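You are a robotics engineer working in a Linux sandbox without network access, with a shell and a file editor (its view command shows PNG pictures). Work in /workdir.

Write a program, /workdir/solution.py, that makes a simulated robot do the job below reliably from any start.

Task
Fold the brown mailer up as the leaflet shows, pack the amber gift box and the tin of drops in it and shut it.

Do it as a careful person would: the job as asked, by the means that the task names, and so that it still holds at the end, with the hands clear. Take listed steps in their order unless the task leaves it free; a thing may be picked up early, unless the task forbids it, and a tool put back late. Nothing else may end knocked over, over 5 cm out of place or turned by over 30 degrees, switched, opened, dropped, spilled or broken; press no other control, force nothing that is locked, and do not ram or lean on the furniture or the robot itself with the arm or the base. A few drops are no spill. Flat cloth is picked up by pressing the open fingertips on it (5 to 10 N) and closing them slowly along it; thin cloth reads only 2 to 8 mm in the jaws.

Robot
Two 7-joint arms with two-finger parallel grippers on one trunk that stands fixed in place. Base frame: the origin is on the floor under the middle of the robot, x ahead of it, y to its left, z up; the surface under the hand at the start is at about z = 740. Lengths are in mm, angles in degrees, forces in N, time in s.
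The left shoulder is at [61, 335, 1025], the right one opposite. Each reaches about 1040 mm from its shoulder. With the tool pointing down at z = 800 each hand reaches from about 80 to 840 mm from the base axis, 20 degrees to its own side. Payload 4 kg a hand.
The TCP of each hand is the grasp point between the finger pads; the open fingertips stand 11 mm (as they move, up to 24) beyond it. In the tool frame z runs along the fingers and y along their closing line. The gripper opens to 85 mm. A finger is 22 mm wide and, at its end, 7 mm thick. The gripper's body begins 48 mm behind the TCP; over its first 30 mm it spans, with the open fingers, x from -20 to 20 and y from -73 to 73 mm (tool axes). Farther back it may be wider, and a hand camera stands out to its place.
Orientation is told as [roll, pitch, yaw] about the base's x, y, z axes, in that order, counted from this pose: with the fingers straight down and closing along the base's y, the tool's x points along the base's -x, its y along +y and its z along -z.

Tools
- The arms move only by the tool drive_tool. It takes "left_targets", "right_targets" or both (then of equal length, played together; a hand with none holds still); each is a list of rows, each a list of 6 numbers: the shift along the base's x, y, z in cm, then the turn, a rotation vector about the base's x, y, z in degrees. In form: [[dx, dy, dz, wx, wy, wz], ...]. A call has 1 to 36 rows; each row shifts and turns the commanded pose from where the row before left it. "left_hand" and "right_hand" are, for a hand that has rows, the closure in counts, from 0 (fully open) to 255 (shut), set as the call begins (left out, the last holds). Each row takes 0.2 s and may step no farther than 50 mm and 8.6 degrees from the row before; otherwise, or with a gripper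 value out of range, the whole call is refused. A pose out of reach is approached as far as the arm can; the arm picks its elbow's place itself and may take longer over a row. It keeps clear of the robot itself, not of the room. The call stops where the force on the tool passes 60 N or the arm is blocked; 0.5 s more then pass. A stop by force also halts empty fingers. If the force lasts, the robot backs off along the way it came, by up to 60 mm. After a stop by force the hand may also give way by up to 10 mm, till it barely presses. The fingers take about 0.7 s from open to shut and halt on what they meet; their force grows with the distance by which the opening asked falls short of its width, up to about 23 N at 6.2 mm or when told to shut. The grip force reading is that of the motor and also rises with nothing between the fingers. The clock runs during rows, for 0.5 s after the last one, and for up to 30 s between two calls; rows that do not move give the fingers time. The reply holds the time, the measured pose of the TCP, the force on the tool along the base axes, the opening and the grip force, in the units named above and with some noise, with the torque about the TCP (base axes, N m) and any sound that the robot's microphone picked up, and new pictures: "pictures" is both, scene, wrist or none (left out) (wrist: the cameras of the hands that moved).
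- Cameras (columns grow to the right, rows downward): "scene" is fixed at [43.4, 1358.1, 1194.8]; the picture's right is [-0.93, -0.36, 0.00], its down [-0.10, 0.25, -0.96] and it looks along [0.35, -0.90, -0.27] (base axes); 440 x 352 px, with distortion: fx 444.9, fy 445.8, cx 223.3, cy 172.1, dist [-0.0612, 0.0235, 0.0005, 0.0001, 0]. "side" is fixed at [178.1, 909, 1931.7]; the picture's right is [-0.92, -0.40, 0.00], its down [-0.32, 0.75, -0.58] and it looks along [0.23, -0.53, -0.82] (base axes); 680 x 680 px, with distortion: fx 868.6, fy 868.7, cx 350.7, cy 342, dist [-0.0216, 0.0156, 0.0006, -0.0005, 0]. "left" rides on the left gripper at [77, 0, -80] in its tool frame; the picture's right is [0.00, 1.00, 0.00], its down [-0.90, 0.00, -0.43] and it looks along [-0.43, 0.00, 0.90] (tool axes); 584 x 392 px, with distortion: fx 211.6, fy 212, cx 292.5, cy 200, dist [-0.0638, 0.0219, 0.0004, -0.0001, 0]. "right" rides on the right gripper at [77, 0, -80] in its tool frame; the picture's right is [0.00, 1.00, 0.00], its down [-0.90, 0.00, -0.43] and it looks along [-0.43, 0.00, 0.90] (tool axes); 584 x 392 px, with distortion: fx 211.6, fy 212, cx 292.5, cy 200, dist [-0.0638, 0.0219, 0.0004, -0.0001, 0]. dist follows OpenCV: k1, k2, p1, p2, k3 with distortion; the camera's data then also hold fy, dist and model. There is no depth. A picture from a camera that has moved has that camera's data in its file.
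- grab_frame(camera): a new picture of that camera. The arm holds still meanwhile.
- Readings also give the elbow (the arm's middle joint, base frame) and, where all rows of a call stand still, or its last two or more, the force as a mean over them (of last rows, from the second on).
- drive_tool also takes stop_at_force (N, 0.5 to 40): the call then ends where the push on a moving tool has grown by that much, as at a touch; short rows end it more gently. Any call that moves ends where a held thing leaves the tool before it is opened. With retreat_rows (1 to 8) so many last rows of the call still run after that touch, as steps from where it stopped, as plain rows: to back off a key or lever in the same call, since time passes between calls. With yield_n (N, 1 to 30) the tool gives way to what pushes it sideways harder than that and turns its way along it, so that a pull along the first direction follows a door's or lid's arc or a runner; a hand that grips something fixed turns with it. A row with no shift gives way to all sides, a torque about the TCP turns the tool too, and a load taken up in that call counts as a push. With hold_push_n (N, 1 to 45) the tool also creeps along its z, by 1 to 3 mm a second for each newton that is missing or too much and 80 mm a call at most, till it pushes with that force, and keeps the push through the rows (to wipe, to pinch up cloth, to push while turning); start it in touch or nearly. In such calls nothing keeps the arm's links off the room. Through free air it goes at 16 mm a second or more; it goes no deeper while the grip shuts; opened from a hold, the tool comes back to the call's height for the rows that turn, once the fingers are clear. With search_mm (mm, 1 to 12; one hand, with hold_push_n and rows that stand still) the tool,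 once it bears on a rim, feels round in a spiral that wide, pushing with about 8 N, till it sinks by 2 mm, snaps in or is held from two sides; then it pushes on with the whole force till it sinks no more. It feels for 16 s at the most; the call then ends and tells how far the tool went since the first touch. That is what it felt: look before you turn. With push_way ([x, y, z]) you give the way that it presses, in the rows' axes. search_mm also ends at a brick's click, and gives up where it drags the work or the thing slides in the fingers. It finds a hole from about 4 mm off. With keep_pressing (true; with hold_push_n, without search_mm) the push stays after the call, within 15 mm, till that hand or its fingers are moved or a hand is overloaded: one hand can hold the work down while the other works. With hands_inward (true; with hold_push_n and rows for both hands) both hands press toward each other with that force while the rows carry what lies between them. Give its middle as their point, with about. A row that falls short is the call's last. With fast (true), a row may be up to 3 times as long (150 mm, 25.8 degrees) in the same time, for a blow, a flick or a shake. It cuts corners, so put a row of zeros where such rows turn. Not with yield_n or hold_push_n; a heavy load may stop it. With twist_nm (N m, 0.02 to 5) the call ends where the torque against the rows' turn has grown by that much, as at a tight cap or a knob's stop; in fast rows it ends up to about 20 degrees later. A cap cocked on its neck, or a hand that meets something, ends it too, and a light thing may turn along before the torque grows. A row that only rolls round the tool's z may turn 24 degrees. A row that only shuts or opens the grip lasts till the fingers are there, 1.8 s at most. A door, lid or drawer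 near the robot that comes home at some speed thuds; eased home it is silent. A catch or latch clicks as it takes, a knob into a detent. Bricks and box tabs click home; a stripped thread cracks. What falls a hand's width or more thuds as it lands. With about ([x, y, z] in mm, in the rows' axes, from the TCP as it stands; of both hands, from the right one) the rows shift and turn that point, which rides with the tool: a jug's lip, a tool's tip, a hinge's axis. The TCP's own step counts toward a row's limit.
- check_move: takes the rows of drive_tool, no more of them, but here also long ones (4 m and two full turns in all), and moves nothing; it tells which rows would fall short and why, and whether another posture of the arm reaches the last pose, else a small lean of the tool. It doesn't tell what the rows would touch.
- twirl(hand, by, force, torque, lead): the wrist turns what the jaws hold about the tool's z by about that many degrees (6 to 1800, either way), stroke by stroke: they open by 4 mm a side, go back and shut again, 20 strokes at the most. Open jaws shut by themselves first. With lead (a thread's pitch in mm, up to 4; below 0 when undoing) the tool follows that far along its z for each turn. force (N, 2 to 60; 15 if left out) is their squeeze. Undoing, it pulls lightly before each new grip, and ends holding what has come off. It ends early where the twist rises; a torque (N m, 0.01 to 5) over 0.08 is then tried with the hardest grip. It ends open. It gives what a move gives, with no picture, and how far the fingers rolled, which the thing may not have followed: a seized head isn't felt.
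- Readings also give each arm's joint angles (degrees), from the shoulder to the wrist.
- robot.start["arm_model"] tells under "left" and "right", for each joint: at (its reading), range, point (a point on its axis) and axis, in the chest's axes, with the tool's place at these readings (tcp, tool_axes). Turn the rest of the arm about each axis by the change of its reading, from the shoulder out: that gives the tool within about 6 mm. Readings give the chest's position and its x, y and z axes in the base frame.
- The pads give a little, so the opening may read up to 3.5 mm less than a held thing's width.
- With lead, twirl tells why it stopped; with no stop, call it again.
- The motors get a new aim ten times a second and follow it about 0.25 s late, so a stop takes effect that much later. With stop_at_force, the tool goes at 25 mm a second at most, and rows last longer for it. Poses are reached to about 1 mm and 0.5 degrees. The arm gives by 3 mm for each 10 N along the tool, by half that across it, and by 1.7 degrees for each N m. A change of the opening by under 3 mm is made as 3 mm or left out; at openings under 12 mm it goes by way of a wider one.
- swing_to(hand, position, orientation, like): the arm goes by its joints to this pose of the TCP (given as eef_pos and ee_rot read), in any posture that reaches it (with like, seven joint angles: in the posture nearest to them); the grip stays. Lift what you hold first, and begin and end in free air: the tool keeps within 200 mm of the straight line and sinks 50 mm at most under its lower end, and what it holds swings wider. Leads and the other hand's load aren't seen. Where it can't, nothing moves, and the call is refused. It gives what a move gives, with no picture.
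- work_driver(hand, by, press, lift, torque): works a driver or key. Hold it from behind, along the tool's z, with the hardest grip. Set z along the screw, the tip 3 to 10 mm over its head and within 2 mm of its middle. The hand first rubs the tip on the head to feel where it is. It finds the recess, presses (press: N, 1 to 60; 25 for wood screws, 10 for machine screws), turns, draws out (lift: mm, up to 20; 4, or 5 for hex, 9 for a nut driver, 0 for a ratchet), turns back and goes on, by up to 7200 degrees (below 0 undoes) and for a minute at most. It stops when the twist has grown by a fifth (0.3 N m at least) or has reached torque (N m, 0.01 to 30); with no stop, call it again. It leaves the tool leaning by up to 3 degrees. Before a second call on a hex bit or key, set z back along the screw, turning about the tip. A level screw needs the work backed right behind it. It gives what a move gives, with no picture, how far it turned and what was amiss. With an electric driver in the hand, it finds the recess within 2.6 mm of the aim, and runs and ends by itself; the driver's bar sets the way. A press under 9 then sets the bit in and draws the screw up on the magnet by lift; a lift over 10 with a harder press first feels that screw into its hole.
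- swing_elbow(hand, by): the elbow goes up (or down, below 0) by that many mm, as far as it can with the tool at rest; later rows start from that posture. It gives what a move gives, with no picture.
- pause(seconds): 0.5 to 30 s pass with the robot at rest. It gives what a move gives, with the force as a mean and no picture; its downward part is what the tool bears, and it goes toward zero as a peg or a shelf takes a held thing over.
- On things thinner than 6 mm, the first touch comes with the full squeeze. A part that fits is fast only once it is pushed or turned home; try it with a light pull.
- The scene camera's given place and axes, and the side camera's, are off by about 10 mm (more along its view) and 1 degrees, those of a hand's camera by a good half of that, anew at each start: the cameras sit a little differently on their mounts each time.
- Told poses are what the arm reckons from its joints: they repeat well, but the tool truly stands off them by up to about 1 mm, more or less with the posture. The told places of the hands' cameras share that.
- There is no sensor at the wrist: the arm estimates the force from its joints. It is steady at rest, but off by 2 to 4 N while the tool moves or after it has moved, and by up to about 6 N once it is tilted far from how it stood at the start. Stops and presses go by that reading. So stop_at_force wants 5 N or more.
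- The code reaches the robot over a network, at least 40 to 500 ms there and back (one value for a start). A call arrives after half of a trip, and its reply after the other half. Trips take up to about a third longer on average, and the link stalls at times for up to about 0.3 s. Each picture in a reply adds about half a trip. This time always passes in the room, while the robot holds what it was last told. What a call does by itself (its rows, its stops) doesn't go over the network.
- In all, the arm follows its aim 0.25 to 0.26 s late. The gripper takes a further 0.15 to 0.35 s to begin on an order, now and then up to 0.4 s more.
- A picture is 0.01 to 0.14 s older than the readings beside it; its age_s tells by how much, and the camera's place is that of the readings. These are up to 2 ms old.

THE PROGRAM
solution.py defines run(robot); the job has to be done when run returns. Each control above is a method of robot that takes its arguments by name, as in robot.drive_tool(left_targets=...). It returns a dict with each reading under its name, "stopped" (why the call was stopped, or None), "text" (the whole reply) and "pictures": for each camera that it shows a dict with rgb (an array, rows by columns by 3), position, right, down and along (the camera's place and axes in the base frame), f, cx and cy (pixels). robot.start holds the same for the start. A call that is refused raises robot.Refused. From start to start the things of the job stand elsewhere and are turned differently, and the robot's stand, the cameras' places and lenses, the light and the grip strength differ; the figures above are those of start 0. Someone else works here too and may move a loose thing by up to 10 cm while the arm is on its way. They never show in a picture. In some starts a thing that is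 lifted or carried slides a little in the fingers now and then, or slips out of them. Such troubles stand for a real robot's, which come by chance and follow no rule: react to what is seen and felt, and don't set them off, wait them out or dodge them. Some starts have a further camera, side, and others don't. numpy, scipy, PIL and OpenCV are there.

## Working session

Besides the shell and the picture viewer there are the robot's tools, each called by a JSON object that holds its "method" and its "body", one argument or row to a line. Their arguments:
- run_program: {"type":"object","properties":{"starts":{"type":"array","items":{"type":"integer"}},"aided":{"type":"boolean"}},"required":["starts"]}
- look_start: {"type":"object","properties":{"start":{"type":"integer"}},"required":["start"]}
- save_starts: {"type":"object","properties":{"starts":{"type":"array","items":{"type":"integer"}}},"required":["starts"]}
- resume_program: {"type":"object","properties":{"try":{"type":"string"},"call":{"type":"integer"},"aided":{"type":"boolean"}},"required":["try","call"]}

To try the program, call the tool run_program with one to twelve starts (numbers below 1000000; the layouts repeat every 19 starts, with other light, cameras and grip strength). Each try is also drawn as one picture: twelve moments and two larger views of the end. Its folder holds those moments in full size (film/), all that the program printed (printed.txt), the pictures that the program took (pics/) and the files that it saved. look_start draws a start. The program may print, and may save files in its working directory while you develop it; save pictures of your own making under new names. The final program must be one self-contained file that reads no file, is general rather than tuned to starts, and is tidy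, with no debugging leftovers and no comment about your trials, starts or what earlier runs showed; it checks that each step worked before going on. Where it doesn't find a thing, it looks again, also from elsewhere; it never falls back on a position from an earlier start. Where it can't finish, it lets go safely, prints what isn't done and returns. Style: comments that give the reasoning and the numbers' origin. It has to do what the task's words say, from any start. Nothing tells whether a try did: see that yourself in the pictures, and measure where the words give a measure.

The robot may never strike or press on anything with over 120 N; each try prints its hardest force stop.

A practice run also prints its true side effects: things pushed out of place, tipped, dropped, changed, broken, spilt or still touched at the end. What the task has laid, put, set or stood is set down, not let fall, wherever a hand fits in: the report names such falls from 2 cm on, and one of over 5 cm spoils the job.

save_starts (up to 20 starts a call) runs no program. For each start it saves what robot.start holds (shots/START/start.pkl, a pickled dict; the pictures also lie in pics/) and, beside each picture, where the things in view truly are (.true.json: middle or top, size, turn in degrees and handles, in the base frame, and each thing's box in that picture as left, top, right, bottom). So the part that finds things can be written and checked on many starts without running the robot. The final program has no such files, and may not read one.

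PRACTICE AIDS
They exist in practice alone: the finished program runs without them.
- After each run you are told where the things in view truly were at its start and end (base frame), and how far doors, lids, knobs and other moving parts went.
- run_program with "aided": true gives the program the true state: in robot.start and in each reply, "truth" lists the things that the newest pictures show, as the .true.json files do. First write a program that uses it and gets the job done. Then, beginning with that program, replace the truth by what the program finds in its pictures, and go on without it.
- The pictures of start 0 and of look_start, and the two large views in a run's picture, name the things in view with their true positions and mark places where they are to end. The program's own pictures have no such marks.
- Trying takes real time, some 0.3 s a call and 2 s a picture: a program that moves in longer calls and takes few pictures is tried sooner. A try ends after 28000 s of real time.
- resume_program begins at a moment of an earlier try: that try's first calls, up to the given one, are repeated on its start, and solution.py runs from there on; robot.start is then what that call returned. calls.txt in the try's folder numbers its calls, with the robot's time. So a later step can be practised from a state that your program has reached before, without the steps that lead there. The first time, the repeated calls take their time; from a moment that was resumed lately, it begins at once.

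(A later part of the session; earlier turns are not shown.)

```bash
cd /workdir; sed -n 900,1392p fin/prog.py
```

```text
            found = None
            try:
                if item in self.packed:
                    arms.move({h: [raised(arms.aim[h], max(0, TABLE + 130 - arms.aim[h][2])), held_at(30, -20, 130)]},
                              {h: OPEN}, pictures='wrist')
                    self.take_views(arms.reply['pictures'])
                    found = self.inside(item)
                    if found is not None:
                        a, v, turn = found
                        half = (27, 27) if item.is_round else np.abs(rot(0, 0, turn)[:2, :2]) @ (25, 37.5)
                        if abs(a) + half[0] < 92 and v - half[1] > -48:
                            return self.look()
                        slide(a, v)
                        continue
                    self.look()
                # From here on it may be inside, even if it slips on the way.
                self.packed.add(item)
                carry_in()
            except Failed as trouble:
                print('packing the %s: %s' % (item.name, trouble))
                self.let_go()
                self.look()
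        raise Failed('packing the %s did not work' % item.name)

    # ---- bringing the mailer square

    def route(self, x):
        """Places of the mailer on its way to x in the lane, square to the robot. While it turns, it is
        kept off the leaflet's stand and, as far as that allows, within 35 mm of the table's edge."""
        m, route = self.mailer, []
        change = vec(x - m.x, self.lane - m.y, wrap(-m.turn))
        # About 20 mm a row; a degree moves the pressing fingers by 3.7 mm.
        for part in span(0, 1, 20 / max(20, np.linalg.norm(change[:2]), 3.7 * abs(change[2]))):
            place = m.moved(*vec(m.x, m.y, m.turn) + part * change)
            xs = place.rims()[0][:, 0]
            place.x += min(max(0, self.room.near - 35 - xs.min()), self.room.far - 15 - xs.max())
            route.append(place)
        return route

    def drag(self, x):
        """Slide the mailer by two shut hands pressed on flat panels, by up to 65 degrees at a time."""
        m, arms, room = self.mailer, self.arms, self.room
        route = [m] + [place for place in self.route(x) if abs(place.turn - m.turn) < 65]
        spots = [(-212, 0), (212, 0)]
        if m.fold['back'] < 3:
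            spots += [(-135, -95), (135, -95), (-125, 205), (125, 205), (0, 290), (0, -95)]
        tracks = [np.array([place.at(RIGHT, u, v, 0) for place in route]) for u, v in spots]

        def merit(left, right):
            """The hands should stay well apart, over the table, within reach and off the windbreak."""
            both = np.vstack([left, right])
            reach = np.linalg.norm(np.vstack([left - SHOULDER[LEFT], right - SHOULDER[RIGHT]])[:, :2], axis=1)
            excess = (reach.max() - 690, 270 - reach.min(), room.near + 30 - both[:, 0].min(), room.right + 200 - both[:, 1].min())
            return (left - right)[:, 1].min() - 4 * np.maximum(excess, 0).sum()

        tracks = dict(zip(NAME, max(((p, q) for p in tracks for q in tracks), key=lambda pair: merit(*pair))))

        def over(h, point, z):
            return leaning(point + (0, 0, z + SHUT_TIP[2]), -h * 50, 0)

        arms.move({h: [over(h, tracks[h][0], 130), over(h, tracks[h][0], 50)] for h in NAME}, {LEFT: SHUT, RIGHT: SHUT}, fast=True)
        arms.move({h: [over(h, tracks[h][0], 12)] for h in NAME})
        # 5 mm below the card's face gives about 8 N. The card lags the fingers by about 10 mm.
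        arms.move({h: [over(h, tracks[h][0], -2)] for h in NAME}, step=8)
        ends = {h: track[-1] + 10 * unit(track[-1] - track[-2]) for h, track in tracks.items()}
        arms.move({h: [over(h, point, -2) for point in (*tracks[h][1:], ends[h])] for h in NAME})
        arms.move({h: [over(h, ends[h], 40)] for h in NAME})
        self.mailer = route[-1]

    def square_up(self, x, slack=16):
        """Have the mailer square in the lane, within slack of x, and the items out of the way."""
        def done():
            m, goal = self.mailer, self.route(x)[-1]
            return np.hypot(m.x - goal.x, m.y - goal.y) < slack and abs(m.turn) < slack / 4

        self.make_room([self.mailer] + self.route(x))
        self.until('bringing the mailer square', done, lambda: self.drag(x), tries=8)

    def lay_square(self):
        # Flat, the blank reaches 326 mm behind its middle, and a vertical hand about 700 mm out.
        self.square_up(min(425, self.room.far - 350))

    def stand_ready(self, slack=16):
        # With the lid up, the hands need 240 mm behind the middle, and room in front of it.
        self.square_up(min(510, self.room.far - 240), slack)

    # ---- back and front walls

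    def lid_gap(self):
        """How high the lid stands over the table where a finger, 14 mm high, is to go under it."""
        return 215 * sin(min(90, self.mailer.fold['back'])) + 148 * sin(self.mailer.fold['lid'])

    def lift_lid(self):
        """No finger gets under flat card. But one pushed sideways against the wing's edge takes it up
        by friction, and the bent creases then leave the lid standing off the table."""
        arms = self.arms

        def at_edge(fold, bite, z=-6):
            r = 180 - 0.95 * bite
            return self.pose(LEFT, 132 - 0.32 * bite, HALF_WIDTH + r * cos(fold), r * sin(fold) + z, spin=19, tip=(11, 0, 24))

        # The stroke as (fold, bite). The arm yields to a bite by about 1 mm a newton, and rises by a
        # third of that, hence the low aim. Flat card meets only the very tip and may slip off early,
        # but even then the lid's crease is kinked and the next stroke takes the edge higher up.
        stroke = (4, 12), (10, 14), (15, 16), (20, 18), (26, 19), (32, 17), (26, 12), (20, 5), (16, 0)
        self.hold_down(RIGHT, -10, 0, 12, 30, meanwhile={LEFT: [at_edge(0, -7, 60)]})
        for extra in (0, 0, 2, -2, 4, 0, -4):
            if self.lid_gap() > 23:
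                return
            arms.move({LEFT: [at_edge(0, -7, 30)]}, {LEFT: SHUT})
            arms.move({LEFT: [at_edge(0, -7, -2.5)]}, step=15)
            arms.move({LEFT: [at_edge(0, 12 + extra)]})
            arms.move({LEFT: [at_edge(fold, bite + extra) for fold, bite in stroke]
                       + [at_edge(14, -10), self.pose(LEFT, 190, 230, 90, spin=19), self.pose(LEFT, 200, 120, 170, spin=19)]})
            self.glance(LEFT, 'back')
        if self.lid_gap() <= 23:
            raise Failed('the lid did not come off the table')

    def fold_back_wall(self):
        """Raise the lid with the back wall, then crease the wall to about 150. After that it stays
        wherever it is left between 72 and 92."""
        arms = self.arms

        def under_lid(fold, a=66, r=215):
            # The hand leans far outward, so that it passes under the lid from the side; at first the
            # card lies on the flank of its fingers, 30 mm over their lowest corner.
            off = HALF_BOARD + 11 * sin(fold) + (30 if fold < 90 else -5.4) * cos(fold)
            return self.pose(LEFT, a, HALF_WIDTH + r * cos(fold) + off * sin(fold),
                             max(4, HALF_BOARD + r * sin(fold) - off * cos(fold)), 50 - 0.6 * max(0, fold - 90))

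        def on_wall(fold, r):
            return self.behind_wall(LEFT, 40, 1, fold, r, 10, 12)

        self.lay_square()
        self.lift_lid()
        self.travel(LEFT, 240, 220, 130, SHUT)
        arms.swing(LEFT, self.pose(LEFT, 200, 260, 110, 50, spin=20), 60)
        arms.move({LEFT: [self.pose(LEFT, 125, 285, 50, 50), under_lid(0, 110)]})
        arms.move({LEFT: [under_lid(0)]}, step=15)
        arms.move({LEFT: [under_lid(f) for f in (*span(0, 80), *span(80, 20, 13))]})
        # The crease is broken now, so the right hand can hold from the side flap, out of the lid's way.
        arms.rise(RIGHT, 50)
        self.hold_down(RIGHT, 205, 0, 14, 35, high=45)
        arms.move({LEFT: [under_lid(f) for f in span(20, 143)]})
        # Pushed further, the lid's own crease would give: push on the wall itself, and give its
        # crease time to set.
        arms.move({LEFT: [on_wall(138, 190), on_wall(133, 100)] + [on_wall(f, 55) for f in (130, 140, 150, 160)]})
        arms.wait(7)
        arms.move({LEFT: [on_wall(145, 55), on_wall(130, 55), on_wall(133, 100), on_wall(138, 190), under_lid(135)]
                   + [under_lid(f) for f in span(135, 76, 12)] + [under_lid(74, 190), self.pose(LEFT, 260, 60, 150, 15, spin=20)]})
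        arms.rise(RIGHT, 60)
        self.mailer.fold.update({'back': 94, 'lid': 15, ('back ear', LEFT): -22, ('back ear', RIGHT): -22})

    def fold_front_wall(self):
        """Turning the raised lid back by its wing rocks the mailer, and lifts the front wall's edge for
        the left fingers. They crease it to about 145, which leaves it near 85."""
        self.stand_ready()
        arms, m = self.arms, self.mailer
        upright = min(92, m.fold['back'])

        def rocked(wall, away=0):
            """The back crease gives down to 70 and the lid's to 8; from there the mailer rocks, on the
            tips of the back ears. Low on the wing and far over, the hand stays within reach."""
            pose = self.on_wing(RIGHT, max(70, wall), 8, away=away, r=50, out=56)
            return turned(pose, m.at(RIGHT, 0, HALF_WIDTH + 10, 0), m.way(RIGHT, min(0, wall - 70), 0, 0))

        def on_wall(fold, away=0):
            """The fingers' flank under the wall's edge, then their tip on its face. The mailer gives way by 6 mm."""
            out, back = np.interp(fold, [32, 80], [1, 20]), np.interp(fold, [32, 80], [-33, -15])
            r, overlap = (54, 0) if fold > 100 else (68.6, np.interp(fold, [32, 60, 100], [22, 19, 14]))
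            pose = self.behind_wall(LEFT, np.interp(fold, [32, 70], [15, 42]), -1, fold, r, out, back, overlap=overlap)
            return shifted(pose, m.way(LEFT, 0, 6 - away, 0))

        self.holder = RIGHT
        arms.move({RIGHT: [self.pose(RIGHT, 230, 0, 230, 10, spin=40)], LEFT: [self.pose(LEFT, 120, -90, 170, 0, -10, 10)]},
                  {LEFT: SHUT, RIGHT: 60}, fast=True)
        arms.swing(RIGHT, rocked(upright, 90), 13)
        arms.swing(LEFT, raised(on_wall(32, 34), 90), 40)
        arms.move({RIGHT: [rocked(upright)]})
        self.pinch(RIGHT, 'wing')
        arms.move({RIGHT: [rocked(wall) for wall in span(upright, 51, 5)]})
        arms.move({LEFT: [on_wall(32, 34), on_wall(32)]})
        arms.move({RIGHT: [rocked(wall) for wall in span(51, 61, 4)]})
        arms.move({RIGHT: [rocked(61)] * 3 + [rocked(61, 80)]}, {RIGHT: 26})
        arms.move({RIGHT: [self.pose(RIGHT, 200, 0, 190, 25, spin=45)]}, {RIGHT: SHUT}, fast=True)
        arms.swing(RIGHT, self.pose(RIGHT, 110, 0, 160, 25), 33)
        self.hold_down(RIGHT, -8, 24, 25, 35)
        arms.move({LEFT: [on_wall(f) for f in span(32, 156)]})
        arms.wait(6)
        arms.move({LEFT: [on_wall(f) for f in span(156, 72, 14)] + [raised(on_wall(72, 15), 70)]})
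        arms.rise(RIGHT, 80)
        m.fold.update({'front': 84, 'back': 75, 'lid': 11, ('front ear', LEFT): -5, ('front ear', RIGHT): -5})

    # ---- ears and side walls

    def fold_ears(self, h):
        """Sweep each ear that still stands out round to 170; it springs back to nearly 90."""
        arms, outward = self.arms, self.mailer.way(h, 60, 0, 0)
        self.travel(-h, 110, -10, 170, SHUT)
        arms.swing(-h, self.pose(-h, 100, -10, 130, 15), 25)
        self.hold_down(-h, 35, -5, 15, 30)
        for side, ear, wall, swivel in ((1, 'back ear', 76, 0), (-1, 'front ear', 82, 20)):
            if self.mailer.fold[ear, h] >= 65:
                continue
            # The walls rest a little open while their ears are pushed.
            up_wall, out_of_wall = vec(0, side * cos(wall), sin(wall)), vec(0, side * sin(wall), -cos(wall))

            def on_ear(fold):
                along = cos(fold) * vec(1, 0, 0) - sin(fold) * out_of_wall
                normal = sin(fold) * vec(1, 0, 0) + cos(fold) * out_of_wall
                point = (vec(EAR_CREASE, side * HALF_WIDTH, HALF_BOARD) + np.interp(fold, [90, 150], [24, 17]) * up_wall
                         + 46 * along + HALF_BOARD * normal)
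                if side < 0:
                    lean = np.interp(fold, [0, 90, 170], [15, 28, 15]), np.interp(fold, [0, 120], [0, 3]), 15
                else:   # far outward, to pass under the lid's wing
                    lean = np.interp(fold, [60, 150], [52, 40]), np.interp(fold, [0, 130], [12, -10])
                return self.pose(h, *point, *lean, normal=normal)

            start = shifted(on_ear(0), self.mailer.way(h, 0, side * 40, 0))
            self.travel(h, 250, 0, 160, SHUT)
            arms.swing(h, self.pose(h, 250, 0, 160, *((15, 0, 15) if side < 0 else (45, 10))), swivel)
            arms.move({h: [shifted(raised(start, 50), outward), start]})
            arms.move({h: [on_ear(f) for f in (*span(-20, 172, 18), *span(172, 60, 28))] + [shifted(raised(on_ear(60), 50), outward)]})
            self.mailer.fold[ear, h] = 87
        arms.rise(-h, 80)

    def straighten_lid(self, h):
        """Stand the back wall square, and bend the kink out of the lid's crease: leaning forward by 5
        degrees, the wings are in the side walls' way. Half of a bend the other way stays."""
        arms, fold = self.arms, self.mailer.fold
        back, lid = fold['back'], fold['lid']
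        over = -abs(lid) - 6
        self.travel(h, 270, 0, 210, 50)
        arms.swing(h, self.on_wing(h, back, lid, away=90), 20)
        arms.move({h: [self.on_wing(h, back, lid)]})
        self.pinch(h, 'wing')
        arms.move({h: [self.on_wing(h, 88, f) for f in (lid, *span(lid, over, 5))]})
        arms.wait(4)
        arms.move({h: [self.on_wing(h, 88, f) for f in span(over, 0, 5)]})
        arms.move({h: [self.on_wing(h, 88, 0)] * 3 + [self.on_wing(h, 88, 0, away=80)]}, {h: 22})
        self.travel(h, 260, 0, 200, SHUT)
        fold.update(back=88, lid=0)

    def fold_side(self, h):
        """Raise the outer wall, roll the inner wall over the ears, and click its tabs into their slots."""
        arms, m, g = self.arms, self.mailer, -h
        outward, across = m.way(h, 1, 0, 0), m.way(RIGHT, 1, 0, 0)
        front = 86 if self.latched else 82

        def at_flap(fold, out, spin, v):
            """The flank of the shut fingers on the free edge of the unbent flap, their tip 14 mm under it."""
            return self.pose(h, HALF_LENGTH + SIDE_FLAP * cos(fold) + HALF_BOARD * sin(fold), v,
                             HALF_BOARD * (1 - cos(fold)) + SIDE_FLAP * sin(fold), out, 0, spin, tip=(0, h * 7 * cos(spin), 10))

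        def under_flap(fold):
            return at_flap(fold, 45 - 0.3 * fold, 180, -42)

        def behind_flap(fold):
            return at_flap(fold, 15 * (88 - fold) / 52, 0, -8)

        def on_front(rock=0, fold=front, z=37.5):
            pose = turned(self.pose(g, 72, -HALF_WIDTH, z, 6, 0, 90), m.at(g, 0, -HALF_WIDTH, HALF_BOARD), (90 - fold) * across)
            return turned(pose, m.at(g, 0, HALF_WIDTH, 0), -rock * across)

        def inner_finger(a, z, width):
            return self.pose(h, a, -8, z, tip=(0, h * width / 2, tip_reach(width)))

        ready = shifted(under_flap(9.5), 35 * outward)
        self.holder = g
        self.travel(h, 270, -42, 190, SHUT)
        arms.swing(h, raised(ready, 90), 0)
        self.travel(g, 110, -80, 170, 45)
        arms.swing(g, on_front(z=131), 30)
        arms.move({g: [on_front(z=80), on_front()]}, step=25)
        self.pinch(g, 'front wall')
        # Rocked back by 18 degrees, the flap's front corner is 35 mm off the table.
        arms.move({g: [on_front(rock) for rock in (6, 12, 18)]})
        arms.move({h: [ready, under_flap(9.5)]})
        arms.move({g: [on_front(12), on_front(6), raised(on_front(), -8)]})
        arms.move({h: [under_flap(f) for f in span(10, 88)]})
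        # Front and back walls must stand square, or their ears are too high for the wall top to pass.
        arms.move({g: [raised(on_front(fold=f), -6) for f in span(front, 89)]})
        m.fold['front'] = 88
        arms.move({h: [under_flap(f) for f in span(88, 36, 13)] + [self.pose(h, 280, -10, 170, 35, 0, 180)]})
        if not self.latched:
            self.straighten_lid(h)
        # The flap rests near 45 now. With the camera to the front the hand clears the wing.
        arms.swing(h, raised(shifted(behind_flap(36), 25 * outward), 90), 30)
        arms.move({h: [shifted(behind_flap(36), 10 * outward)] + [behind_flap(f) for f in span(36, 88)]})
        arms.move({h: [inner_finger(118, 116, 46)]})
        arms.set_jaws(h, 46)
        # The inner finger bends the inner wall over and down, round the wall top 70 mm up, while the
        # outer one comes to stand against the outer wall (a = 110.5).
        for a, z in ((99, 112), (83, 103), (72, 85), (65, 70), (65, 54), (65, 42)):
            arms.move({h: [inner_finger(a, z, 46)]}, step=15)
        # The tabs scrape over the base, so the jaws must squeeze low down, right next to them.
        arms.move({h: [inner_finger(76.5, 35, 34)] * 3}, {h: 34})
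        arms.move({h: [inner_finger(76.5, 10, 34)]}, step=10)
        arms.move({h: [inner_finger(88.5, 10, 22)] * 4}, {h: 22})
        arms.clicks = 0
        arms.move({h: [inner_finger(98.5, 10, 12)] * 5}, {h: SHUT})
        if not 7 < arms.opening(h) < 12:
            raise Failed('the jaws read %.1f mm on the three layers' % arms.opening(h))
        arms.set_jaws(h, 36)
        arms.move({h: [self.pose(h, 105, -8, 90)]})
        arms.set_jaws(h, SHUT)
        # About 20 N on the wall top drives the two tabs down into their slots.
        for _ in range(3):
            arms.move({h: [self.pose(h, 105, -8, z) for z in (72, 58, 58, 58)]}, step=7)
            arms.move({h: [self.pose(h, 105, -8, 90)]})
            if arms.clicks >= 2:
                break
        else:
            raise Failed('the tabs did not click')
        arms.move({g: [raised(arms.aim[g], 6)] * 3}, {g: 25})
        arms.move({h: [raised(arms.aim[h], 60)], g: [raised(arms.aim[g], 100)]})
        self.latched.add(h)
        m.fold.update({(name, h): 90 for name in ('outer', 'top', 'inner', 'front ear', 'back ear')}, front=89, back=89)

    # ---- the lid

    def hold_front(self, g, push=5):
        """Pinch the front wall near hand g's end, leaning outward to leave the other hand room, and
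        push it down by that many mm (2.5 N each)."""
        pose = turned(self.pose(g, 60, -HALF_WIDTH, 49, 38, 0, 90), self.mailer.at(g, 0, -HALF_WIDTH, HALF_BOARD),
                      self.mailer.way(RIGHT, 3, 0, 0))
        self.holder = g
        self.travel(g, 200, -66, 230, 30)
        self.arms.swing(g, drawn_back(pose, 90), 22)
        self.arms.move({g: [drawn_back(pose, 40), pose]}, step=25)
        self.pinch(g, 'front wall')
        self.arms.move({g: [raised(pose, -push)]})

    def free_front(self, g, push=5):
        self.arms.move({g: [raised(self.arms.aim[g], push)] * 3}, {g: 25})
        self.arms.move({g: [drawn_back(self.arms.aim[g], 90)]})
        self.arms.sync(g)

    def place_tray(self):
        """Folding the tuck takes a level hand in front of the lid: it needs the tray 525 mm out."""
        x = min(520, self.room.far - 150)

        def slide():
            m = self.mailer
            self.hold_front(RIGHT, 0)
            pose = turned(self.arms.aim[RIGHT], m.at(RIGHT, 0, 0, 0), (0, 0, -m.turn))
            self.arms.move({RIGHT: [shifted(pose, (x - m.x, self.lane - m.y, 0))]}, step=15)
            self.mailer = m.moved(x, self.lane, 0)
            self.free_front(RIGHT, 0)

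        def done():
            return abs(self.mailer.x - x) < 18 and abs(self.mailer.y - self.lane) < 25 and abs(self.mailer.turn) < 5

        self.until('placing the tray', done, slide)

    def fold_wing(self, h):
        """Pinch the wing and crease it to about 145; held there, it stays within 5 degrees of square
        and so goes in past the side wall on its own."""
        arms, begin = self.arms, max(0, self.mailer.fold['wing', h])

        def on_wing(fold, away=0):
            return self.on_wing(h, 90, 0, fold, away)

        self.hold_front(-h)
        self.travel(h, 230, 0, 230, 50)
        arms.swing(h, on_wing(0, 90), 27)
        arms.move({h: [on_wing(f, 90) for f in span(0, begin)] + [on_wing(begin)]})
        self.pinch(h, 'wing')
        arms.move({h: [on_wing(f) for f in span(begin, 156)]})
        arms.wait(8)
        arms.move({h: [on_wing(f) for f in span(156, 90)]})
        arms.move({h: [on_wing(90)] * 2 + [on_wing(90, 70)]}, {h: 22})
        self.mailer.fold.update({('wing', h): 86, 'lid': 0})
        self.free_front(-h)

    def crease_tuck(self):
        """Pinch the tuck from above and turn it to about 95, the lid leaning back to spare the wrist.
        It rests near 55, where a finger from above can push it on."""
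        arms, m = self.arms, self.mailer
        across = m.way(RIGHT, 1, 0, 0)

        def on_tuck(fold, lid, r=32):
            pose = turned(self.pose(RIGHT, *on_lid(60, LID_WIDTH + r), spin=90), m.at(RIGHT, *on_lid(0, LID_WIDTH)), fold * across)
            return turned(pose, m.at(RIGHT, *on_lid(0, 0)), lid * across)

        self.travel(RIGHT, 170, 0, 300, 75)
        arms.swing(RIGHT, on_tuck(0, 2, 100), 45)
        arms.move({RIGHT: [on_tuck(0, 2)]})
        self.pinch(RIGHT, 'tuck flap')
        arms.move({RIGHT: [on_tuck(100 * part, 2 - 14 * part) for part in span(0, 1, 0.09)]})
        arms.wait(5)
        arms.move({RIGHT: [on_tuck(85, -8), on_tuck(70, -4), on_tuck(55, 0)]})
        arms.move({RIGHT: [on_tuck(55, 0)] * 2 + [on_tuck(55, 0, 85)]}, {RIGHT: 30})
        m.fold['tuck'] = 54

    def on_shutting_lid(self, closing, height=0):
        return raised(self.pose(LEFT, *on_lid(25, 62, -HALF_BOARD, closing), 20, 15, 150, normal=(0, 0, 1)), height)

    def shut_lid(self):
        """Hold lid and tuck as a V between the right fingers and bring them down until the tuck is
        behind the front wall; the left hand then takes over. The tuck goes to 130 and no further:
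        that is enough to clear the wall, and leaves it the spring that holds the lid shut."""
        arms, m = self.arms, self.mailer
        across = m.way(RIGHT, 1, 0, 0)

        def astride(fold, width, closing=0, tilt=0):
            """The front finger on the tuck, 42 mm from its crease, the other one behind the lid."""
            point = on_lid(15, LID_WIDTH + 42 * cos(fold) + HALF_BOARD * sin(fold), 42 * sin(fold) - HALF_BOARD * cos(fold))
            pose = shifted(self.pose(RIGHT, *point, spin=90, tip=(0, 0, tip_reach(width))),
                           m.way(RIGHT, 0, width / 2 + np.interp(fold, [80, 110], [5, 0]), 0))
            return turned(turned(pose, m.at(RIGHT, *point), -tilt * across), m.at(RIGHT, *on_lid(0, 0)), closing * across)

        if m.fold['lid'] < 70:
            self.hold_front(LEFT)
            if m.fold['tuck'] < 35:
                self.crease_tuck()
            else:
                self.travel(RIGHT, 170, 0, 300, 60)
                arms.swing(RIGHT, raised(astride(45, 60), 70), 45)
            arms.move({RIGHT: [raised(astride(45, 60), 35)]}, {RIGHT: 60})
            arms.move({RIGHT: [astride(f, 60, np.interp(f, [45, 85, 120], [0, 3, -2])) for f in span(30, 120, 15)]})
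            arms.move({RIGHT: [astride(131, 36)] * 3}, {RIGHT: 36})
            self.free_front(LEFT)
            arms.move({LEFT: [self.pose(LEFT, 220, -20, 190, 25, 0, 60)]})
            arms.move({RIGHT: [raised(astride(131, 36, c, 25 * c / 70), -3) for c in span(0, 70, 6)]})
            arms.move({LEFT: [self.on_shutting_lid(70, 70), self.on_shutting_lid(70, 10)]}, {LEFT: SHUT})
            arms.move({LEFT: [self.on_shutting_lid(71)]})
            # The right fingers leave over the top of the front wall.
            held = arms.aim[RIGHT]
            arms.move({RIGHT: [shifted(drawn_back(held, away), m.way(RIGHT, 0, -forward, 0))
                               for away, forward in ((0, 0), (20, 0), (45, 12), (90, 20))]}, {RIGHT: 46}, step=10)
        else:
            self.travel(LEFT, 120, 0, 200, SHUT)
            arms.swing(LEFT, self.on_shutting_lid(71, 70), 20)
        arms.move({LEFT: [self.on_shutting_lid(c) for c in span(71, 90, 3)] + [self.on_shutting_lid(90, -6)]})
        arms.move({RIGHT: [self.pose(RIGHT, 160, -70, 190, 12, -10, 60)]}, fast=True)
        # Held shut, the lid's own crease sets and pushes back less.
        arms.wait(10)
        arms.move({LEFT: [raised(arms.aim[LEFT], 60)]}, step=10)
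        m.fold.update({'lid': 91, 'tuck': 89, 'back': 90, ('wing', LEFT): 89, ('wing', RIGHT): 89})

    def is_shut(self):
        """Seen from low behind, the lid's front edge stands out over the front wall if it is ajar."""
        if self.mailer.fold['lid'] < 70:
            return False
        self.arms.move({LEFT: [self.pose(LEFT, 110, -10, 130, 0, 10, 170)]}, {LEFT: OPEN}, fast=True)
        seen = self.glance(LEFT, 'lid')
        self.arms.rise(LEFT, 80)
        return seen and self.mailer.fold['lid'] > 86

    # ---- all of it

    def steps(self):
        """The job in the leaflet's order, as (what, action)."""
        def front_and_back():
            self.fold_until('folding the back wall', 'back', 70, self.fold_back_wall)
            self.fold_until('folding the front wall', 'front', 70, self.fold_front_wall)

        def ears():
            for h in NAME:
                self.stand_ready(22)
                pair = [('back ear', h), ('front ear', h)]
                self.until('folding the %s ears' % NAME[h], lambda: min(self.mailer.fold[ear] for ear in pair) >= 65,
                           lambda: self.fold_ears(h), *pair)

        def sides():
            for h in NAME:
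                self.make_room([self.mailer])
                self.until('folding the %s side' % NAME[h], lambda: h in self.latched, lambda: self.fold_side(h))
            self.place_tray()

        def wings():
            for h in NAME:
                self.fold_until('folding the %s wing' % NAME[h], ('wing', h), 72, lambda: self.fold_wing(h))

        return [('finding the blank', self.survey), ('laying it square', self.lay_square),
                ('front and back walls', front_and_back), ('ears', ears), ('side walls', sides),
                ('packing the gift box', lambda: self.pack(GIFT_BOX)), ('packing the tin', lambda: self.pack(TIN)),
                ('wings', wings),
                ('shutting the lid', lambda: self.until('shutting the lid', self.is_shut, self.shut_lid, 'lid', 'tuck'))]


def run(robot):
    job = Job(robot)
    steps = job.steps()
    for number, (what, action) in enumerate(steps):
        try:
            action()
        except (Failed, robot.Refused) as trouble:
            job.let_go()
            print('Stopped: %s. Not done: %s.' % (trouble, '; '.join(name for name, _ in steps[number:])))
            return
    print('The mailer is folded, packed and shut.')
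```

```bash
cd /workdir; cat mkd; cat sm; cat ed.py; ls runs | tail -20; ls fin
```

```text
#!/usr/bin/env python3
# mkd crutch [upto [run step]]
import sys,base64,re,glob
a=sys.argv[1:]; res=None
if len(a)>2:
    d=glob.glob('/workdir/runs/'+a[2])[0]; n=int(re.search(r'=== step %s .* call (\d+)'%a[3],open(d+'/log.txt').read()).group(1))
    res=(int(a[3]),base64.b64encode(open(d+'/step%s.pkl'%a[3],'rb').read()).decode(),n); print('resume at call',n)
s=open('/workdir/fin/prog.py').read()+'\nCRUTCH=%s; UPTO=%s; RESUME=%r\n'%(a[0],a[1] if len(a)>1 else 99,res)+open('/workdir/fin/dbg.py').read()
compile(s,'s','exec'); open('/workdir/solution.py','w').write(s)
#!/bin/bash
# sm glob from-step [to-step]: what changed
for d in /workdir/runs/$1; do echo "== $d"; sed -n "/=== step ${2:-0}/,/=== step ${3:-99}/p" $d/log.txt | grep -E "SEE|=[-0-9]|@|PRINT|STOP|REFUSED|reach|===|HEARD|INSIDE|Error|[LR][4-9][0-9] " | sed 's/cpu.*//; s/ w[-0-9.]*\/[-0-9.]*//; s/   SEE True/  /' | cut -c1-140; done
class Ed:
    def __init__(s,f='/workdir/fin/prog.py'): s.f=f; s.s=open(f).read()
    def __call__(s,a,b,n=1):
        assert s.s.count(a)==n,(s.s.count(a),a); s.s=s.s.replace(a,b)
    def between(s,a,b,new):
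        assert s.s.count(a)==1,(s.s.count(a),a); i=s.s.index(a); j=s.s.index(b,i); s.s=s.s[:i]+new+s.s[j:]
    def __enter__(s): return s
    def __exit__(s,t,*a):
        if t is None: compile(s.s,s.f,'exec'); open(s.f,'w').write(s.s)
034_start38
035_start38
035_start52
035_start53
035_start63
036_start38
036_start53
037_start38
038_start57
038_start60
038_start66
038_start72
038_start82
039_start82
040_start57
040_start58
040_start60
040_start61
040_start66
040_start72
__pycache__
dbg.py
old
ov.py
prog.py
prog032.py
prog036.py
sol032.py
tv1.py
tv2.py
x1.py
```

```bash
cd /workdir; cat fin/dbg.py; ./sm '040_start60' 4; ls runs/040_start60; sed -n '/=== step 4/,$p' runs/040_start60/log.txt | cut -c1-200 | head -150
```

```text
# =============================================================== development wrapper
import inspect, pickle, traceback, time as _time, base64 as _b64
_SH={'front wall':'F','back wall':'B','lid':'lid','tuck flap':'tuck','left front ear':'LFe','right front ear':'RFe','left back ear':'LBe','right back ear':'RBe','left outer wall':'Lo','left wall top':'Lt','left inner wall':'Li','right outer wall':'Ro','right wall top':'Rt','right inner wall':'Ri','left lid wing':'Lw','right lid wing':'Rw'}
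_KEY={'front':'front wall','back':'back wall','lid':'lid','tuck':'tuck flap'}
for _h in NAME:
    for _a,_b in(('front ear','front ear'),('back ear','back ear'),('outer','outer wall'),('top','wall top'),('inner','inner wall'),('wing','lid wing')): _KEY[_a,_h]=NAME[_h]+' '+_b
def log(*a):
    with open('log.txt','a') as f: f.write(' '.join(map(str,a))+'\n')
_print=print
def print(*a): log('PRINT',*a); _print(*a)
def _where():
    w=[f for f in inspect.stack(0)[2:9] if f.function not in('move','swing','set_jaws','until','<lambda>','wait','call','reach','rise','travel','press_down','pinch','take_views','glance','look')]
    return '%s:%d'%(w[0].function,w[0].lineno) if w else ''
class Spy:
    def __init__(s,r): s.r=r; s.start=r.start; s.Refused=r.Refused; s.n=0; s.T={}; s.shown={}; s.t=0; s.take(r.start); s.pos=None
    def take(s,o):
        s.t=o.get('time_s',s.t)
        for t in o.get('truth',[]): s.T[t['name']]=t
        s.now={t['name']:t for t in o.get('truth',[])}
    def angles(s): return {k:s.T['brown mailer '+n]['now'] for k,n in _KEY.items() if 'brown mailer '+n in s.T}
    def true(s):
        if 'brown mailer' not in s.T: return None
        t=s.T['brown mailer']; m=Mailer(*t['centre'][:2],wrap(t['yaw']+90)); m.fold.update(s.angles()); return m
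    def __getattr__(s,name):
        def call(**k):
            try: o=getattr(s.r,name)(**k)
            except s.Refused as e: log('  REFUSED',name,_where(),str(e)[:200]); raise
            s.n+=1; s.take(o); A={_SH[_KEY[k]]:v for k,v in s.angles().items()}
            a=' '.join('%s=%.0f'%(k,v) for k,v in A.items() if abs(v-s.shown.get(k,0))>2.5); s.shown.update({k:v for k,v in A.items() if abs(v-s.shown.get(k,0))>2.5})
            m=s.true(); p=''
            if m and (s.pos is None or np.abs(vec(m.x,m.y,m.turn*2)-s.pos).max()>2.5): s.pos=vec(m.x,m.y,m.turn*2); p='@%.0f,%.0f,%.0f'%(m.x,m.y,m.turn)
            x=[l[:200] for l in o.get('text','').split('\n') if 'reach' in l]+(['STOP '+o['stopped'][:150]] if o.get('stopped') else [])+(['HEARD '+str(o['heard'])] if 'heard' in o else [])
            f=' '.join('%s%.0f'%(NAME[h][0].upper(),np.linalg.norm(o[NAME[h]+'_contact_force'])) for h in NAME if np.linalg.norm(o.get(NAME[h]+'_contact_force',0))>9)
            log('%d [%.0f] %s%s'%(s.n,s.t,_where(),'' if name=='drive_tool' else '/'+name[:5]),p,a,f,'w%.1f/%.1f'%(o.get('left_grip_width',-1),o.get('right_grip_width',-1)),*x)
            if 'left_elbow' in o:
                with open('jl.txt','a') as f: _print(s.n,_where(),*[np.round(o[n+k]).astype(int).tolist() for n in NAME.values() for k in('_joint angles','_elbow','_eef_pos','_ee_rot')],sep='|',file=f)
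            return o
        return call
class DJob(Job):
    crutch=CRUTCH; pics={}
    def state(s): return dict(mailer=vars(s.mailer) if s.mailer else None,room=vars(s.room) if s.room else None,lane=s.lane,mounts=s.mounts,places={i.name:p for i,p in s.places.items()},packed=[i.name for i in s.packed],latched=s.latched,aim=s.arms.aim)
    def restore(s,d):
        I={i.name:i for i in(GIFT_BOX,TIN)}; s.mailer=Mailer(0,0); vars(s.mailer).update(d['mailer']); s.room=object.__new__(Room); vars(s.room).update(d['room'])
        s.lane,s.mounts,s.latched=d['lane'],d['mounts'],d['latched']; s.places={I[k]:v for k,v in d['places'].items()}; s.packed={I[k] for k in d['packed']}; s.arms.aim=d['aim']; s.arms.sync(*NAME)
    def take_views(s,pictures):
        pickle.dump(dict(pictures={k:dict(v) for k,v in pictures.items()},truth=s.robot.T,state=s.state(),where=_where()),open('v%03d.pkl'%s.robot.n,'wb')); return super().take_views(pictures)
    def locate(s,views,doubtful=()):
        t0=_time.process_time(); ok=super().locate(views,doubtful); t=s.robot.true(); m=s.mailer; dt=_time.process_time()-t0
        pickle.dump(doubtful,open('d%03d.pkl'%s.robot.n,'wb'))
        if t is None: log('   SEE',ok,'%.0f,%.0f,%.1f'%(m.x,m.y,m.turn),*['%s=%.0f'%(_SH[_KEY[k]],m.fold[k]) for k in doubtful],'cpu%.1f'%dt); return ok
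        e=wrap(vec(m.x-t.x,m.y-t.y,m.turn-t.turn)); fe={k:m.fold[k]-t.fold[k] for k in _KEY}
        log('   SEE',ok,np.round(e,1),*['%s%s=%.0f(%.0f)'%('?' if k in doubtful else '',_SH[_KEY[k]],m.fold[k],t.fold[k]) for k in _KEY if k in doubtful or abs(fe[k])>5],'cpu%.1f'%dt)
        if s.crutch and(not ok or np.abs(e[:2]).max()>6 or abs(e[2])>2.5 or any(abs(fe[k])>10 for k in doubtful)):
            log('   CRUTCH'); s.mailer=t; return True
        return ok
    def spot(s,item,views,near=None):
        t0=_time.process_time(); ok=super().spot(item,views,near); t=s.robot.T.get(item.name)
        log('   SPOT',item.name[:3],ok,np.round(s.places.get(item,0)),t and (t['centre'],t['yaw']),'cpu%.1f'%(_time.process_time()-t0)); return ok
    def inside(s,item):
        f=super().inside(item); t=s.robot.T.get(item.name); m=s.robot.true(); tr=None
        if t and m:
            u,v=rot(0,0,90-m.turn)[:2,:2]@(vec(*t['centre'][:2])-(m.x,m.y)); tr=vec(item.hand*u,v,t['yaw']-m.turn)
        log('   INSIDE',item.name[:3],None if f is None else np.round(f),None if tr is None else np.round(tr))
        if s.crutch and f is None and tr is not None and abs(tr[0])<100 and abs(tr[1])<60: log('   CRUTCH'); return tr
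        return f
def run(robot):
    job=DJob(Spy(robot)); steps=job.steps()
    if RESUME: job.restore(pickle.loads(_b64.b64decode(RESUME[1]))); job.robot.n=RESUME[2]
    for number,(what,action) in enumerate(steps):
        if RESUME and number<RESUME[0] or number>UPTO: continue
        log('=== step',number,what,'call',job.robot.n); pickle.dump(job.state(),open('step%d.pkl'%number,'wb'))
        try: action()
        except (Failed,robot.Refused) as trouble:
            job.let_go(); print('Stopped: %s.'%trouble); return
        except Exception: log(traceback.format_exc()); _print('EXCEPTION'); return
        if number==0: log('ROOM',vars(job.room),job.lane,[np.round(m,1) for m in job.mounts.values()],np.round([job.mailer.x,job.mailer.y,job.mailer.turn],1))
    print('done')
== /workdir/runs/040_start60
=== step 4 side walls call 148
154 [408] fold_side:1174  F=82 
155 [409] fold_side:1176 @511,44,-2  
157 [412] fold_side:1178  Lo=8 Lt=5 Li=4 R17
158 [416] fold_side:1179  LFe=88 LBe=88 Lo=84 R17
159 [416] fold_side:1181  F=89 R14
160 [419] fold_side:1183  LFe=85 Lt=1 Li=1 R14
163 [425] straighten_lid:1134  LBe=82 Lo=39 R13
165 [430] straighten_lid:1136 @508,45,-1 B=84 lid=-13 R13
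167 [436] straighten_lid:1138  B=88 lid=0 R13
171 [445] fold_side:1188  LFe=89 LBe=89 Lo=85 Lt=5 Li=4 R12
172 [446] fold_side:1189  Lo=78 R13
173 [448] fold_side:1190  Lo=87 R12
174 [449] fold_side:1194  Lo=90 Lt=12 Li=11 R12
175 [450] fold_side:1194  Lt=30 Li=14 R13
176 [451] fold_side:1194  Lt=59 R12
177 [452] fold_side:1194  Lt=81 R12
178 [453] fold_side:1194  Lt=99 R12
179 [454] fold_side:1194  Li=28 R13
180 [455] fold_side:1196  Li=46 R12
181 [456] fold_side:1197  Li=59 R11
182 [458] fold_side:1198 @508,48,-1 Lt=85 Li=81 R11
183 [460] fold_side:1200  Lt=71 Li=109 R11
184 [462] fold_side:1203  Lt=79 Li=100 R10
187 [467] fold_side:1208  Lt=91 Li=88 L27 R10 HEARD click, click
   [-1.1  0.5 -0.5] 
201 [498] fold_side:1176 @511,46,-2  
203 [500] fold_side:1178  Ro=9 Rt=5 Ri=4 L15
204 [503] fold_side:1179  RFe=89 RBe=89 Ro=85 L15
206 [506] fold_side:1183  RFe=85 Rt=1 Ri=1 L12
208 [515] fold_side:1188  RFe=89 Rt=5 Ri=4 L11
209 [516] fold_side:1189  Ro=80 L12
210 [518] fold_side:1190  Ro=90 L11
211 [519] fold_side:1194  Rt=14 Ri=12 L11
212 [520] fold_side:1194  Rt=31 L11
213 [521] fold_side:1194  Rt=57 L11
214 [522] fold_side:1194  Rt=79 L11
215 [523] fold_side:1194  Rt=87 L11 R23
216 [524] fold_side:1194 @510,49,-1 RFe=92 Rt=100 Ri=21 L13 R21
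217 [526] fold_side:1196  Ri=31 L13 R15
218 [528] fold_side:1197  Ri=50 L13 R13
220 [531] fold_side:1200 @509,44,-1 RFe=90 Rt=88 Ri=78  STOP stopped in row 3 (right hand): the held thing left the tool; the commanded pose
221 [532] fold_side:1200  Rt=83 Ri=85 L10 R9
PRINT folding the right side: the jaws read 21.7 mm on the three layers
222 [534] let_go:647  Ri=72 L10
223 [535] let_go:648  RFe=86 RBe=86 Ro=52 Rt=58 Ri=44 L10
   [-0.5  0.9 -0.6] Ro=0(51) Rt=0(58) Ri=0(44) 
234 [562] fold_side:1174 @506,45,-2  
235 [564] fold_side:1176 @511,44,-2  
248 [588] fold_side:1194  Rt=67 Ri=50 L11
250 [590] fold_side:1194  RFe=127 RBe=124 Ro=58 L11 R13
251 [592] fold_side:1196  RBe=86 Ro=52 L12 R10
252 [594] fold_side:1197  RFe=89 RBe=89 Rt=73 Ri=44  STOP stopped in row 3 (right hand): the held thing left the tool; the commanded pose is
253 [595] fold_side:1197  RFe=86 RBe=86 L12 R22
254 [596] fold_side:1198  Ro=47 Rt=76 L12 R15
255 [598] fold_side:1200  Ro=44 L11 R12
PRINT folding the right side: the jaws read 71.9 mm on the three layers
256 [605] let_go:647  Ro=40 L11 R23
257 [607] let_go:648  RFe=83 RBe=83 Ro=29 Rt=58 L12
   [-0.7  1.  -0.5] Ro=0(30) Rt=0(58) Ri=0(44) 
268 [635] fold_side:1174 @507,45,-2 Ro=34 
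269 [636] fold_side:1176 @513,45,-2  
271 [638] fold_side:1178 @510,46,-1  L16
272 [641] fold_side:1179  Ro=37 L15
282 [660] fold_side:1194  Rt=68 Ri=52 
284 [662] fold_side:1194  RFe=124 RBe=125 Ro=46 L10 R11
285 [664] fold_side:1196 @511,49,-1 RFe=101 RBe=101  STOP stopped in row 3 (right hand): the held thing left the tool; the commanded pose is
286 [665] fold_side:1196  RFe=114 RBe=114 L16
287 [666] fold_side:1197  RFe=90 RBe=90 Rt=84 Ri=34 L15 R23
288 [668] fold_side:1198  RFe=85 RBe=85 Ro=40 L15 R15
289 [669] fold_side:1200  Rt=79 Ri=43 L15 R10
PRINT folding the right side: the jaws read 71.9 mm on the three layers
290 [676] let_go:647  Ro=34 Ri=46 L13 R23
291 [678] let_go:648 @510,45,-1 Ro=29 Rt=58 L12
   [-1.6  0.2  0.2] Ro=0(30) Rt=0(58) Ri=0(44) 
PRINT Stopped: folding the right side did not work.
calls.txt
d020.pkl
d034.pkl
d049.pkl
d055.pkl
d061.pkl
d069.pkl
d084.pkl
d090.pkl
d110.pkl
d116.pkl
d132.pkl
d148.pkl
d194.pkl
d228.pkl
d262.pkl
d296.pkl
film
film.png
jl.txt
log.txt
pics
printed.txt
solution.py
step0.pkl
step1.pkl
step2.pkl
step3.pkl
step4.pkl
v003.pkl
v004.pkl
v005.pkl
v008.pkl
v009.pkl
v020.pkl
v023.pkl
v024.pkl
v034.pkl
v037.pkl
v038.pkl
v049.pkl
v055.pkl
v061.pkl
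v069.pkl
v084.pkl
v090.pkl
v110.pkl
v116.pkl
v132.pkl
v148.pkl
v194.pkl
v228.pkl
v262.pkl
v296.pkl
=== step 4 side walls call 148
   SPOT amb True [502. 476. 334.] ([500.0, 475.0, 751.0], 154.0) cpu0.3
   SPOT tin True [ 400. -384.    0.] ([402.0, -385.0, 750.0], 136.0) cpu0.0
149 [390] fold_side:1169    w0.0/0.0
150 [396] fold_side:1170/swing    w0.0/0.0
151 [398] fold_side:1171    w0.0/45.3
152 [404] fold_side:1172/swing    w0.0/45.3
153 [406] fold_side:1173    w0.0/45.3
154 [408] fold_side:1174  F=82  w0.0/2.8
155 [409] fold_side:1176 @511,44,-2   w0.0/2.8
156 [411] fold_side:1177    w0.0/2.8
157 [412] fold_side:1178  Lo=8 Lt=5 Li=4 R17 w0.0/2.8
158 [416] fold_side:1179  LFe=88 LBe=88 Lo=84 R17 w0.0/2.8
159 [416] fold_side:1181  F=89 R14 w0.0/3.1
160 [419] fold_side:1183  LFe=85 Lt=1 Li=1 R14 w0.0/3.1
161 [420] straighten_lid:1132   R14 w50.5/3.1
162 [424] straighten_lid:1133/swing   R14 w50.5/3.1
163 [425] straighten_lid:1134  LBe=82 Lo=39 R13 w50.5/3.1
164 [428] straighten_lid:1135   R13 w3.1/3.1
165 [430] straighten_lid:1136 @508,45,-1 B=84 lid=-13 R13 w3.1/3.1
166 [435] straighten_lid:1137/pause   R14 w3.1/3.1
167 [436] straighten_lid:1138  B=88 lid=0 R13 w2.8/2.8
168 [438] straighten_lid:1139   R13 w22.0/2.8
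169 [439] straighten_lid:1140   R12 w0.0/2.8
170 [443] fold_side:1187/swing   R12 w0.0/2.8
171 [445] fold_side:1188  LFe=89 LBe=89 Lo=85 Lt=5 Li=4 R12 w0.0/2.8
172 [446] fold_side:1189  Lo=78 R13 w0.0/2.8
173 [448] fold_side:1190  Lo=87 R12 w45.6/2.8
174 [449] fold_side:1194  Lo=90 Lt=12 Li=11 R12 w45.3/2.8
175 [450] fold_side:1194  Lt=30 Li=14 R13 w45.6/2.8
176 [451] fold_side:1194  Lt=59 R12 w45.6/2.8
177 [452] fold_side:1194  Lt=81 R12 w45.9/2.8
178 [453] fold_side:1194  Lt=99 R12 w46.5/2.8
179 [454] fold_side:1194  Li=28 R13 w46.8/2.8
180 [455] fold_side:1196  Li=46 R12 w33.2/2.8
181 [456] fold_side:1197  Li=59 R11 w33.2/2.8
182 [458] fold_side:1198 @508,48,-1 Lt=85 Li=81 R11 w24.5/2.8
183 [460] fold_side:1200  Lt=71 Li=109 R11 w9.3/2.8
184 [462] fold_side:1203  Lt=79 Li=100 R10 w36.3/2.8
185 [463] fold_side:1204   R11 w36.3/2.8
186 [465] fold_side:1205   R10 w0.0/2.8
187 [467] fold_side:1208  Lt=91 Li=88 L27 R10 w0.0/2.8 HEARD click, click
188 [468] fold_side:1209   R11 w0.0/2.8
189 [469] fold_side:1214    w0.0/24.8
190 [470] fold_side:1215    w0.0/24.8
191 [472] sides:1368/swing    w0.0/24.8
192 [474] sides:1368    w0.0/24.8
193 [478] sides:1368/swing    w0.0/24.8
194 [479] sides:1368    w0.0/24.8
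   SEE True [-1.1  0.5 -0.5] cpu0.1
   SPOT amb True [502. 476. 334.] ([500.0, 475.0, 751.0], 154.0) cpu0.3
   SPOT tin True [ 400. -383.    0.] ([402.0, -385.0, 750.0], 136.0) cpu0.0
195 [480] fold_side:1169    w0.0/0.0
196 [485] fold_side:1170/swing    w0.0/0.0
197 [487] fold_side:1171    w45.0/0.0
198 [492] fold_side:1172/swing    w45.0/0.0
199 [494] fold_side:1173    w45.0/0.0
200 [497] fold_side:1174    w2.8/0.0
201 [498] fold_side:1176 @511,46,-2   w2.8/0.0
202 [499] fold_side:1177    w3.1/0.0
203 [500] fold_side:1178  Ro=9 Rt=5 Ri=4 L15 w3.1/0.0
204 [503] fold_side:1179  RFe=89 RBe=89 Ro=85 L15 w3.1/0.0
205 [504] fold_side:1181   L13 w2.8/0.0
206 [506] fold_side:1183  RFe=85 Rt=1 Ri=1 L12 w2.8/0.0
207 [513] fold_side:1187/swing   L11 w2.8/0.0
208 [515] fold_side:1188  RFe=89 Rt=5 Ri=4 L11 w2.8/0.0
209 [516] fold_side:1189  Ro=80 L12 w2.8/0.0
210 [518] fold_side:1190  Ro=90 L11 w2.8/45.6
211 [519] fold_side:1194  Rt=14 Ri=12 L11 w2.8/45.6
212 [520] fold_side:1194  Rt=31 L11 w3.1/45.9
213 [521] fold_side:1194  Rt=57 L11 w3.1/45.9
214 [522] fold_side:1194  Rt=79 L11 w3.1/46.5
215 [523] fold_side:1194  Rt=87 L11 R23 w3.1/51.5
216 [524] fold_side:1194 @510,49,-1 RFe=92 Rt=100 Ri=21 L13 R21 w3.1/63.9
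217 [526] fold_side:1196  Ri=31 L13 R15 w3.1/65.7
218 [528] fold_side:1197  Ri=50 L13 R13 w3.1/74.4
219 [529] fold_side:1198   L13 w3.1/74.4
220 [531] fold_side:1200 @509,44,-1 RFe=90 Rt=88 Ri=78  w2.8/23.6 STOP stopped in row 3 (right hand): the held thing left the tool; the commanded pose is now the measured one
221 [532] fold_side:1200  Rt=83 Ri=85 L10 R9 w2.8/21.7
PRINT folding the right side: the jaws read 21.7 mm on the three layers
222 [534] let_go:647  Ri=72 L10 w2.8/46.8
223 [535] let_go:648  RFe=86 RBe=86 Ro=52 Rt=58 Ri=44 L10 w2.8/46.5
224 [538] let_go:647    w27.9/46.5
225 [539] let_go:648    w27.9/46.5
226 [541] sides:1368    w27.9/46.5
227 [545] sides:1368/swing    w27.9/46.5
228 [546] sides:1368    w27.9/46.5
   SEE True [-0.5  0.9 -0.6] Ro=0(51) Rt=0(58) Ri=0(44) cpu0.1
229 [548] fold_side:1169    w27.9/0.0
230 [552] fold_side:1170/swing    w27.9/0.0
231 [553] fold_side:1171    w45.0/0.0
232 [559] fold_side:1172/swing    w45.0/0.0
233 [560] fold_side:1173    w45.0/0.0
234 [562] fold_side:1174 @506,45,-2   w2.8/0.0
235 [564] fold_side:1176 @511,44,-2   w2.8/0.0
236 [565] fold_side:1177    w2.8/0.0
237 [566] fold_side:1178   L13 w2.8/0.0
238 [569] fold_side:1179   L14 w2.8/0.0
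239 [570] fold_side:1181   L12 w2.8/0.0
240 [572] fold_side:1183   L11 w2.8/0.0
241 [578] fold_side:1187/swing   L11 w2.8/0.0
242 [581] fold_side:1188   L10 w2.8/0.0
243 [582] fold_side:1189   L11 w2.8/0.0
244 [584] fold_side:1190   L11 w2.8/45.6
245 [585] fold_side:1194   L11 w2.8/45.6
246 [586] fold_side:1194   L10 w2.8/45.6
247 [587] fold_side:1194   L11 w2.8/45.6
248 [588] fold_side:1194  Rt=67 Ri=50 L11 w2.8/45.9
249 [589] fold_side:1194   L10 R23 w2.8/50.8
250 [590] fold_side:1194  RFe=127 RBe=124 Ro=58 L11 R13 w3.1/58.3
251 [592] fold_side:1196  RBe=86 Ro=52 L12 R10 w3.1/74.7
252 [594] fold_side:1197  RFe=89 RBe=89 Rt=73 Ri=44  w3.1/72.8 STOP stopped in row 3 (right hand): the held thing left the tool; the commanded pose is now the measured one
253 [595] fold_side:1197  RFe=86 RBe=86 L12 R22 w3.1/72.5
254 [596] fold_side:1198  Ro=47 Rt=76 L12 R15 w3.1/71.9
255 [598] fold_side:1200  Ro=44 L11 R12 w3.1/71.9
PRINT folding the right side: the jaws read 71.9 mm on the three layers
256 [605] let_go:647  Ro=40 L11 R23 w3.1/78.4
257 [607] let_go:648  RFe=83 RBe=83 Ro=29 Rt=58 L12 w3.1/85.2
258 [609] let_go:647    w27.9/85.2
259 [611] let_go:648    w27.9/85.2
260 [612] sides:1368    w27.9/85.2
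261 [617] sides:1368/swing    w27.9/85.2
262 [618] sides:1368    w27.9/85.2
   SEE True [-0.7  1.  -0.5] Ro=0(30) Rt=0(58) Ri=0(44) cpu0.1
263 [620] fold_side:1169    w27.9/0.0
264 [624] fold_side:1170/swing    w27.9/0.0
265 [626] fold_side:1171    w45.0/0.0
266 [631] fold_side:1172/swing    w45.0/0.0
267 [633] fold_side:1173    w45.0/0.0
268 [635] fold_side:1174 @507,45,-2 Ro=34  w2.8/0.0
269 [636] fold_side:1176 @513,45,-2   w2.8/0.0
270 [637] fold_side:1177    w2.8/0.0
271 [638] fold_side:1178 @510,46,-1  L16 w3.1/0.0
272 [641] fold_side:1179  Ro=37 L15 w2.8/0.0
273 [642] fold_side:1181   L10 w2.8/0.0
274 [644] fold_side:1183   L9 w2.8/0.0
275 [651] fold_side:1187/swing   L10 w2.8/0.0
276 [653] fold_side:1188   L9 w2.8/0.0
277 [654] fold_side:1189   L9 w2.8/0.0
278 [656] fold_side:1190   L9 w2.8/46.5
279 [657] fold_side:1194   L9 w2.8/46.5
280 [658] fold_side:1194    w2.8/46.5
281 [659] fold_side:1194    w2.8/46.5
282 [660] fold_side:1194  Rt=68 Ri=52  w2.8/46.5
283 [661] fold_side:1194   R23 w2.8/51.5
284 [662] fold_side:1194  RFe=124 RBe=125 Ro=46 L10 R11 w3.1/64.8
285 [664] fold_side:1196 @511,49,-1 RFe=101 RBe=101  w3.1/59.2 STOP stopped in row 3 (right hand): the held thing left the tool; the commanded pose is now the measured one
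286 [665] fold_side:1196  RFe=114 RBe=114 L16 w3.1/58.9
287 [666] fold_side:1197  RFe=90 RBe=90 Rt=84 Ri=34 L15 R23 w3.1/72.5
288 [668] fold_side:1198  RFe=85 RBe=85 Ro=40 L15 R15 w3.1/71.9
```

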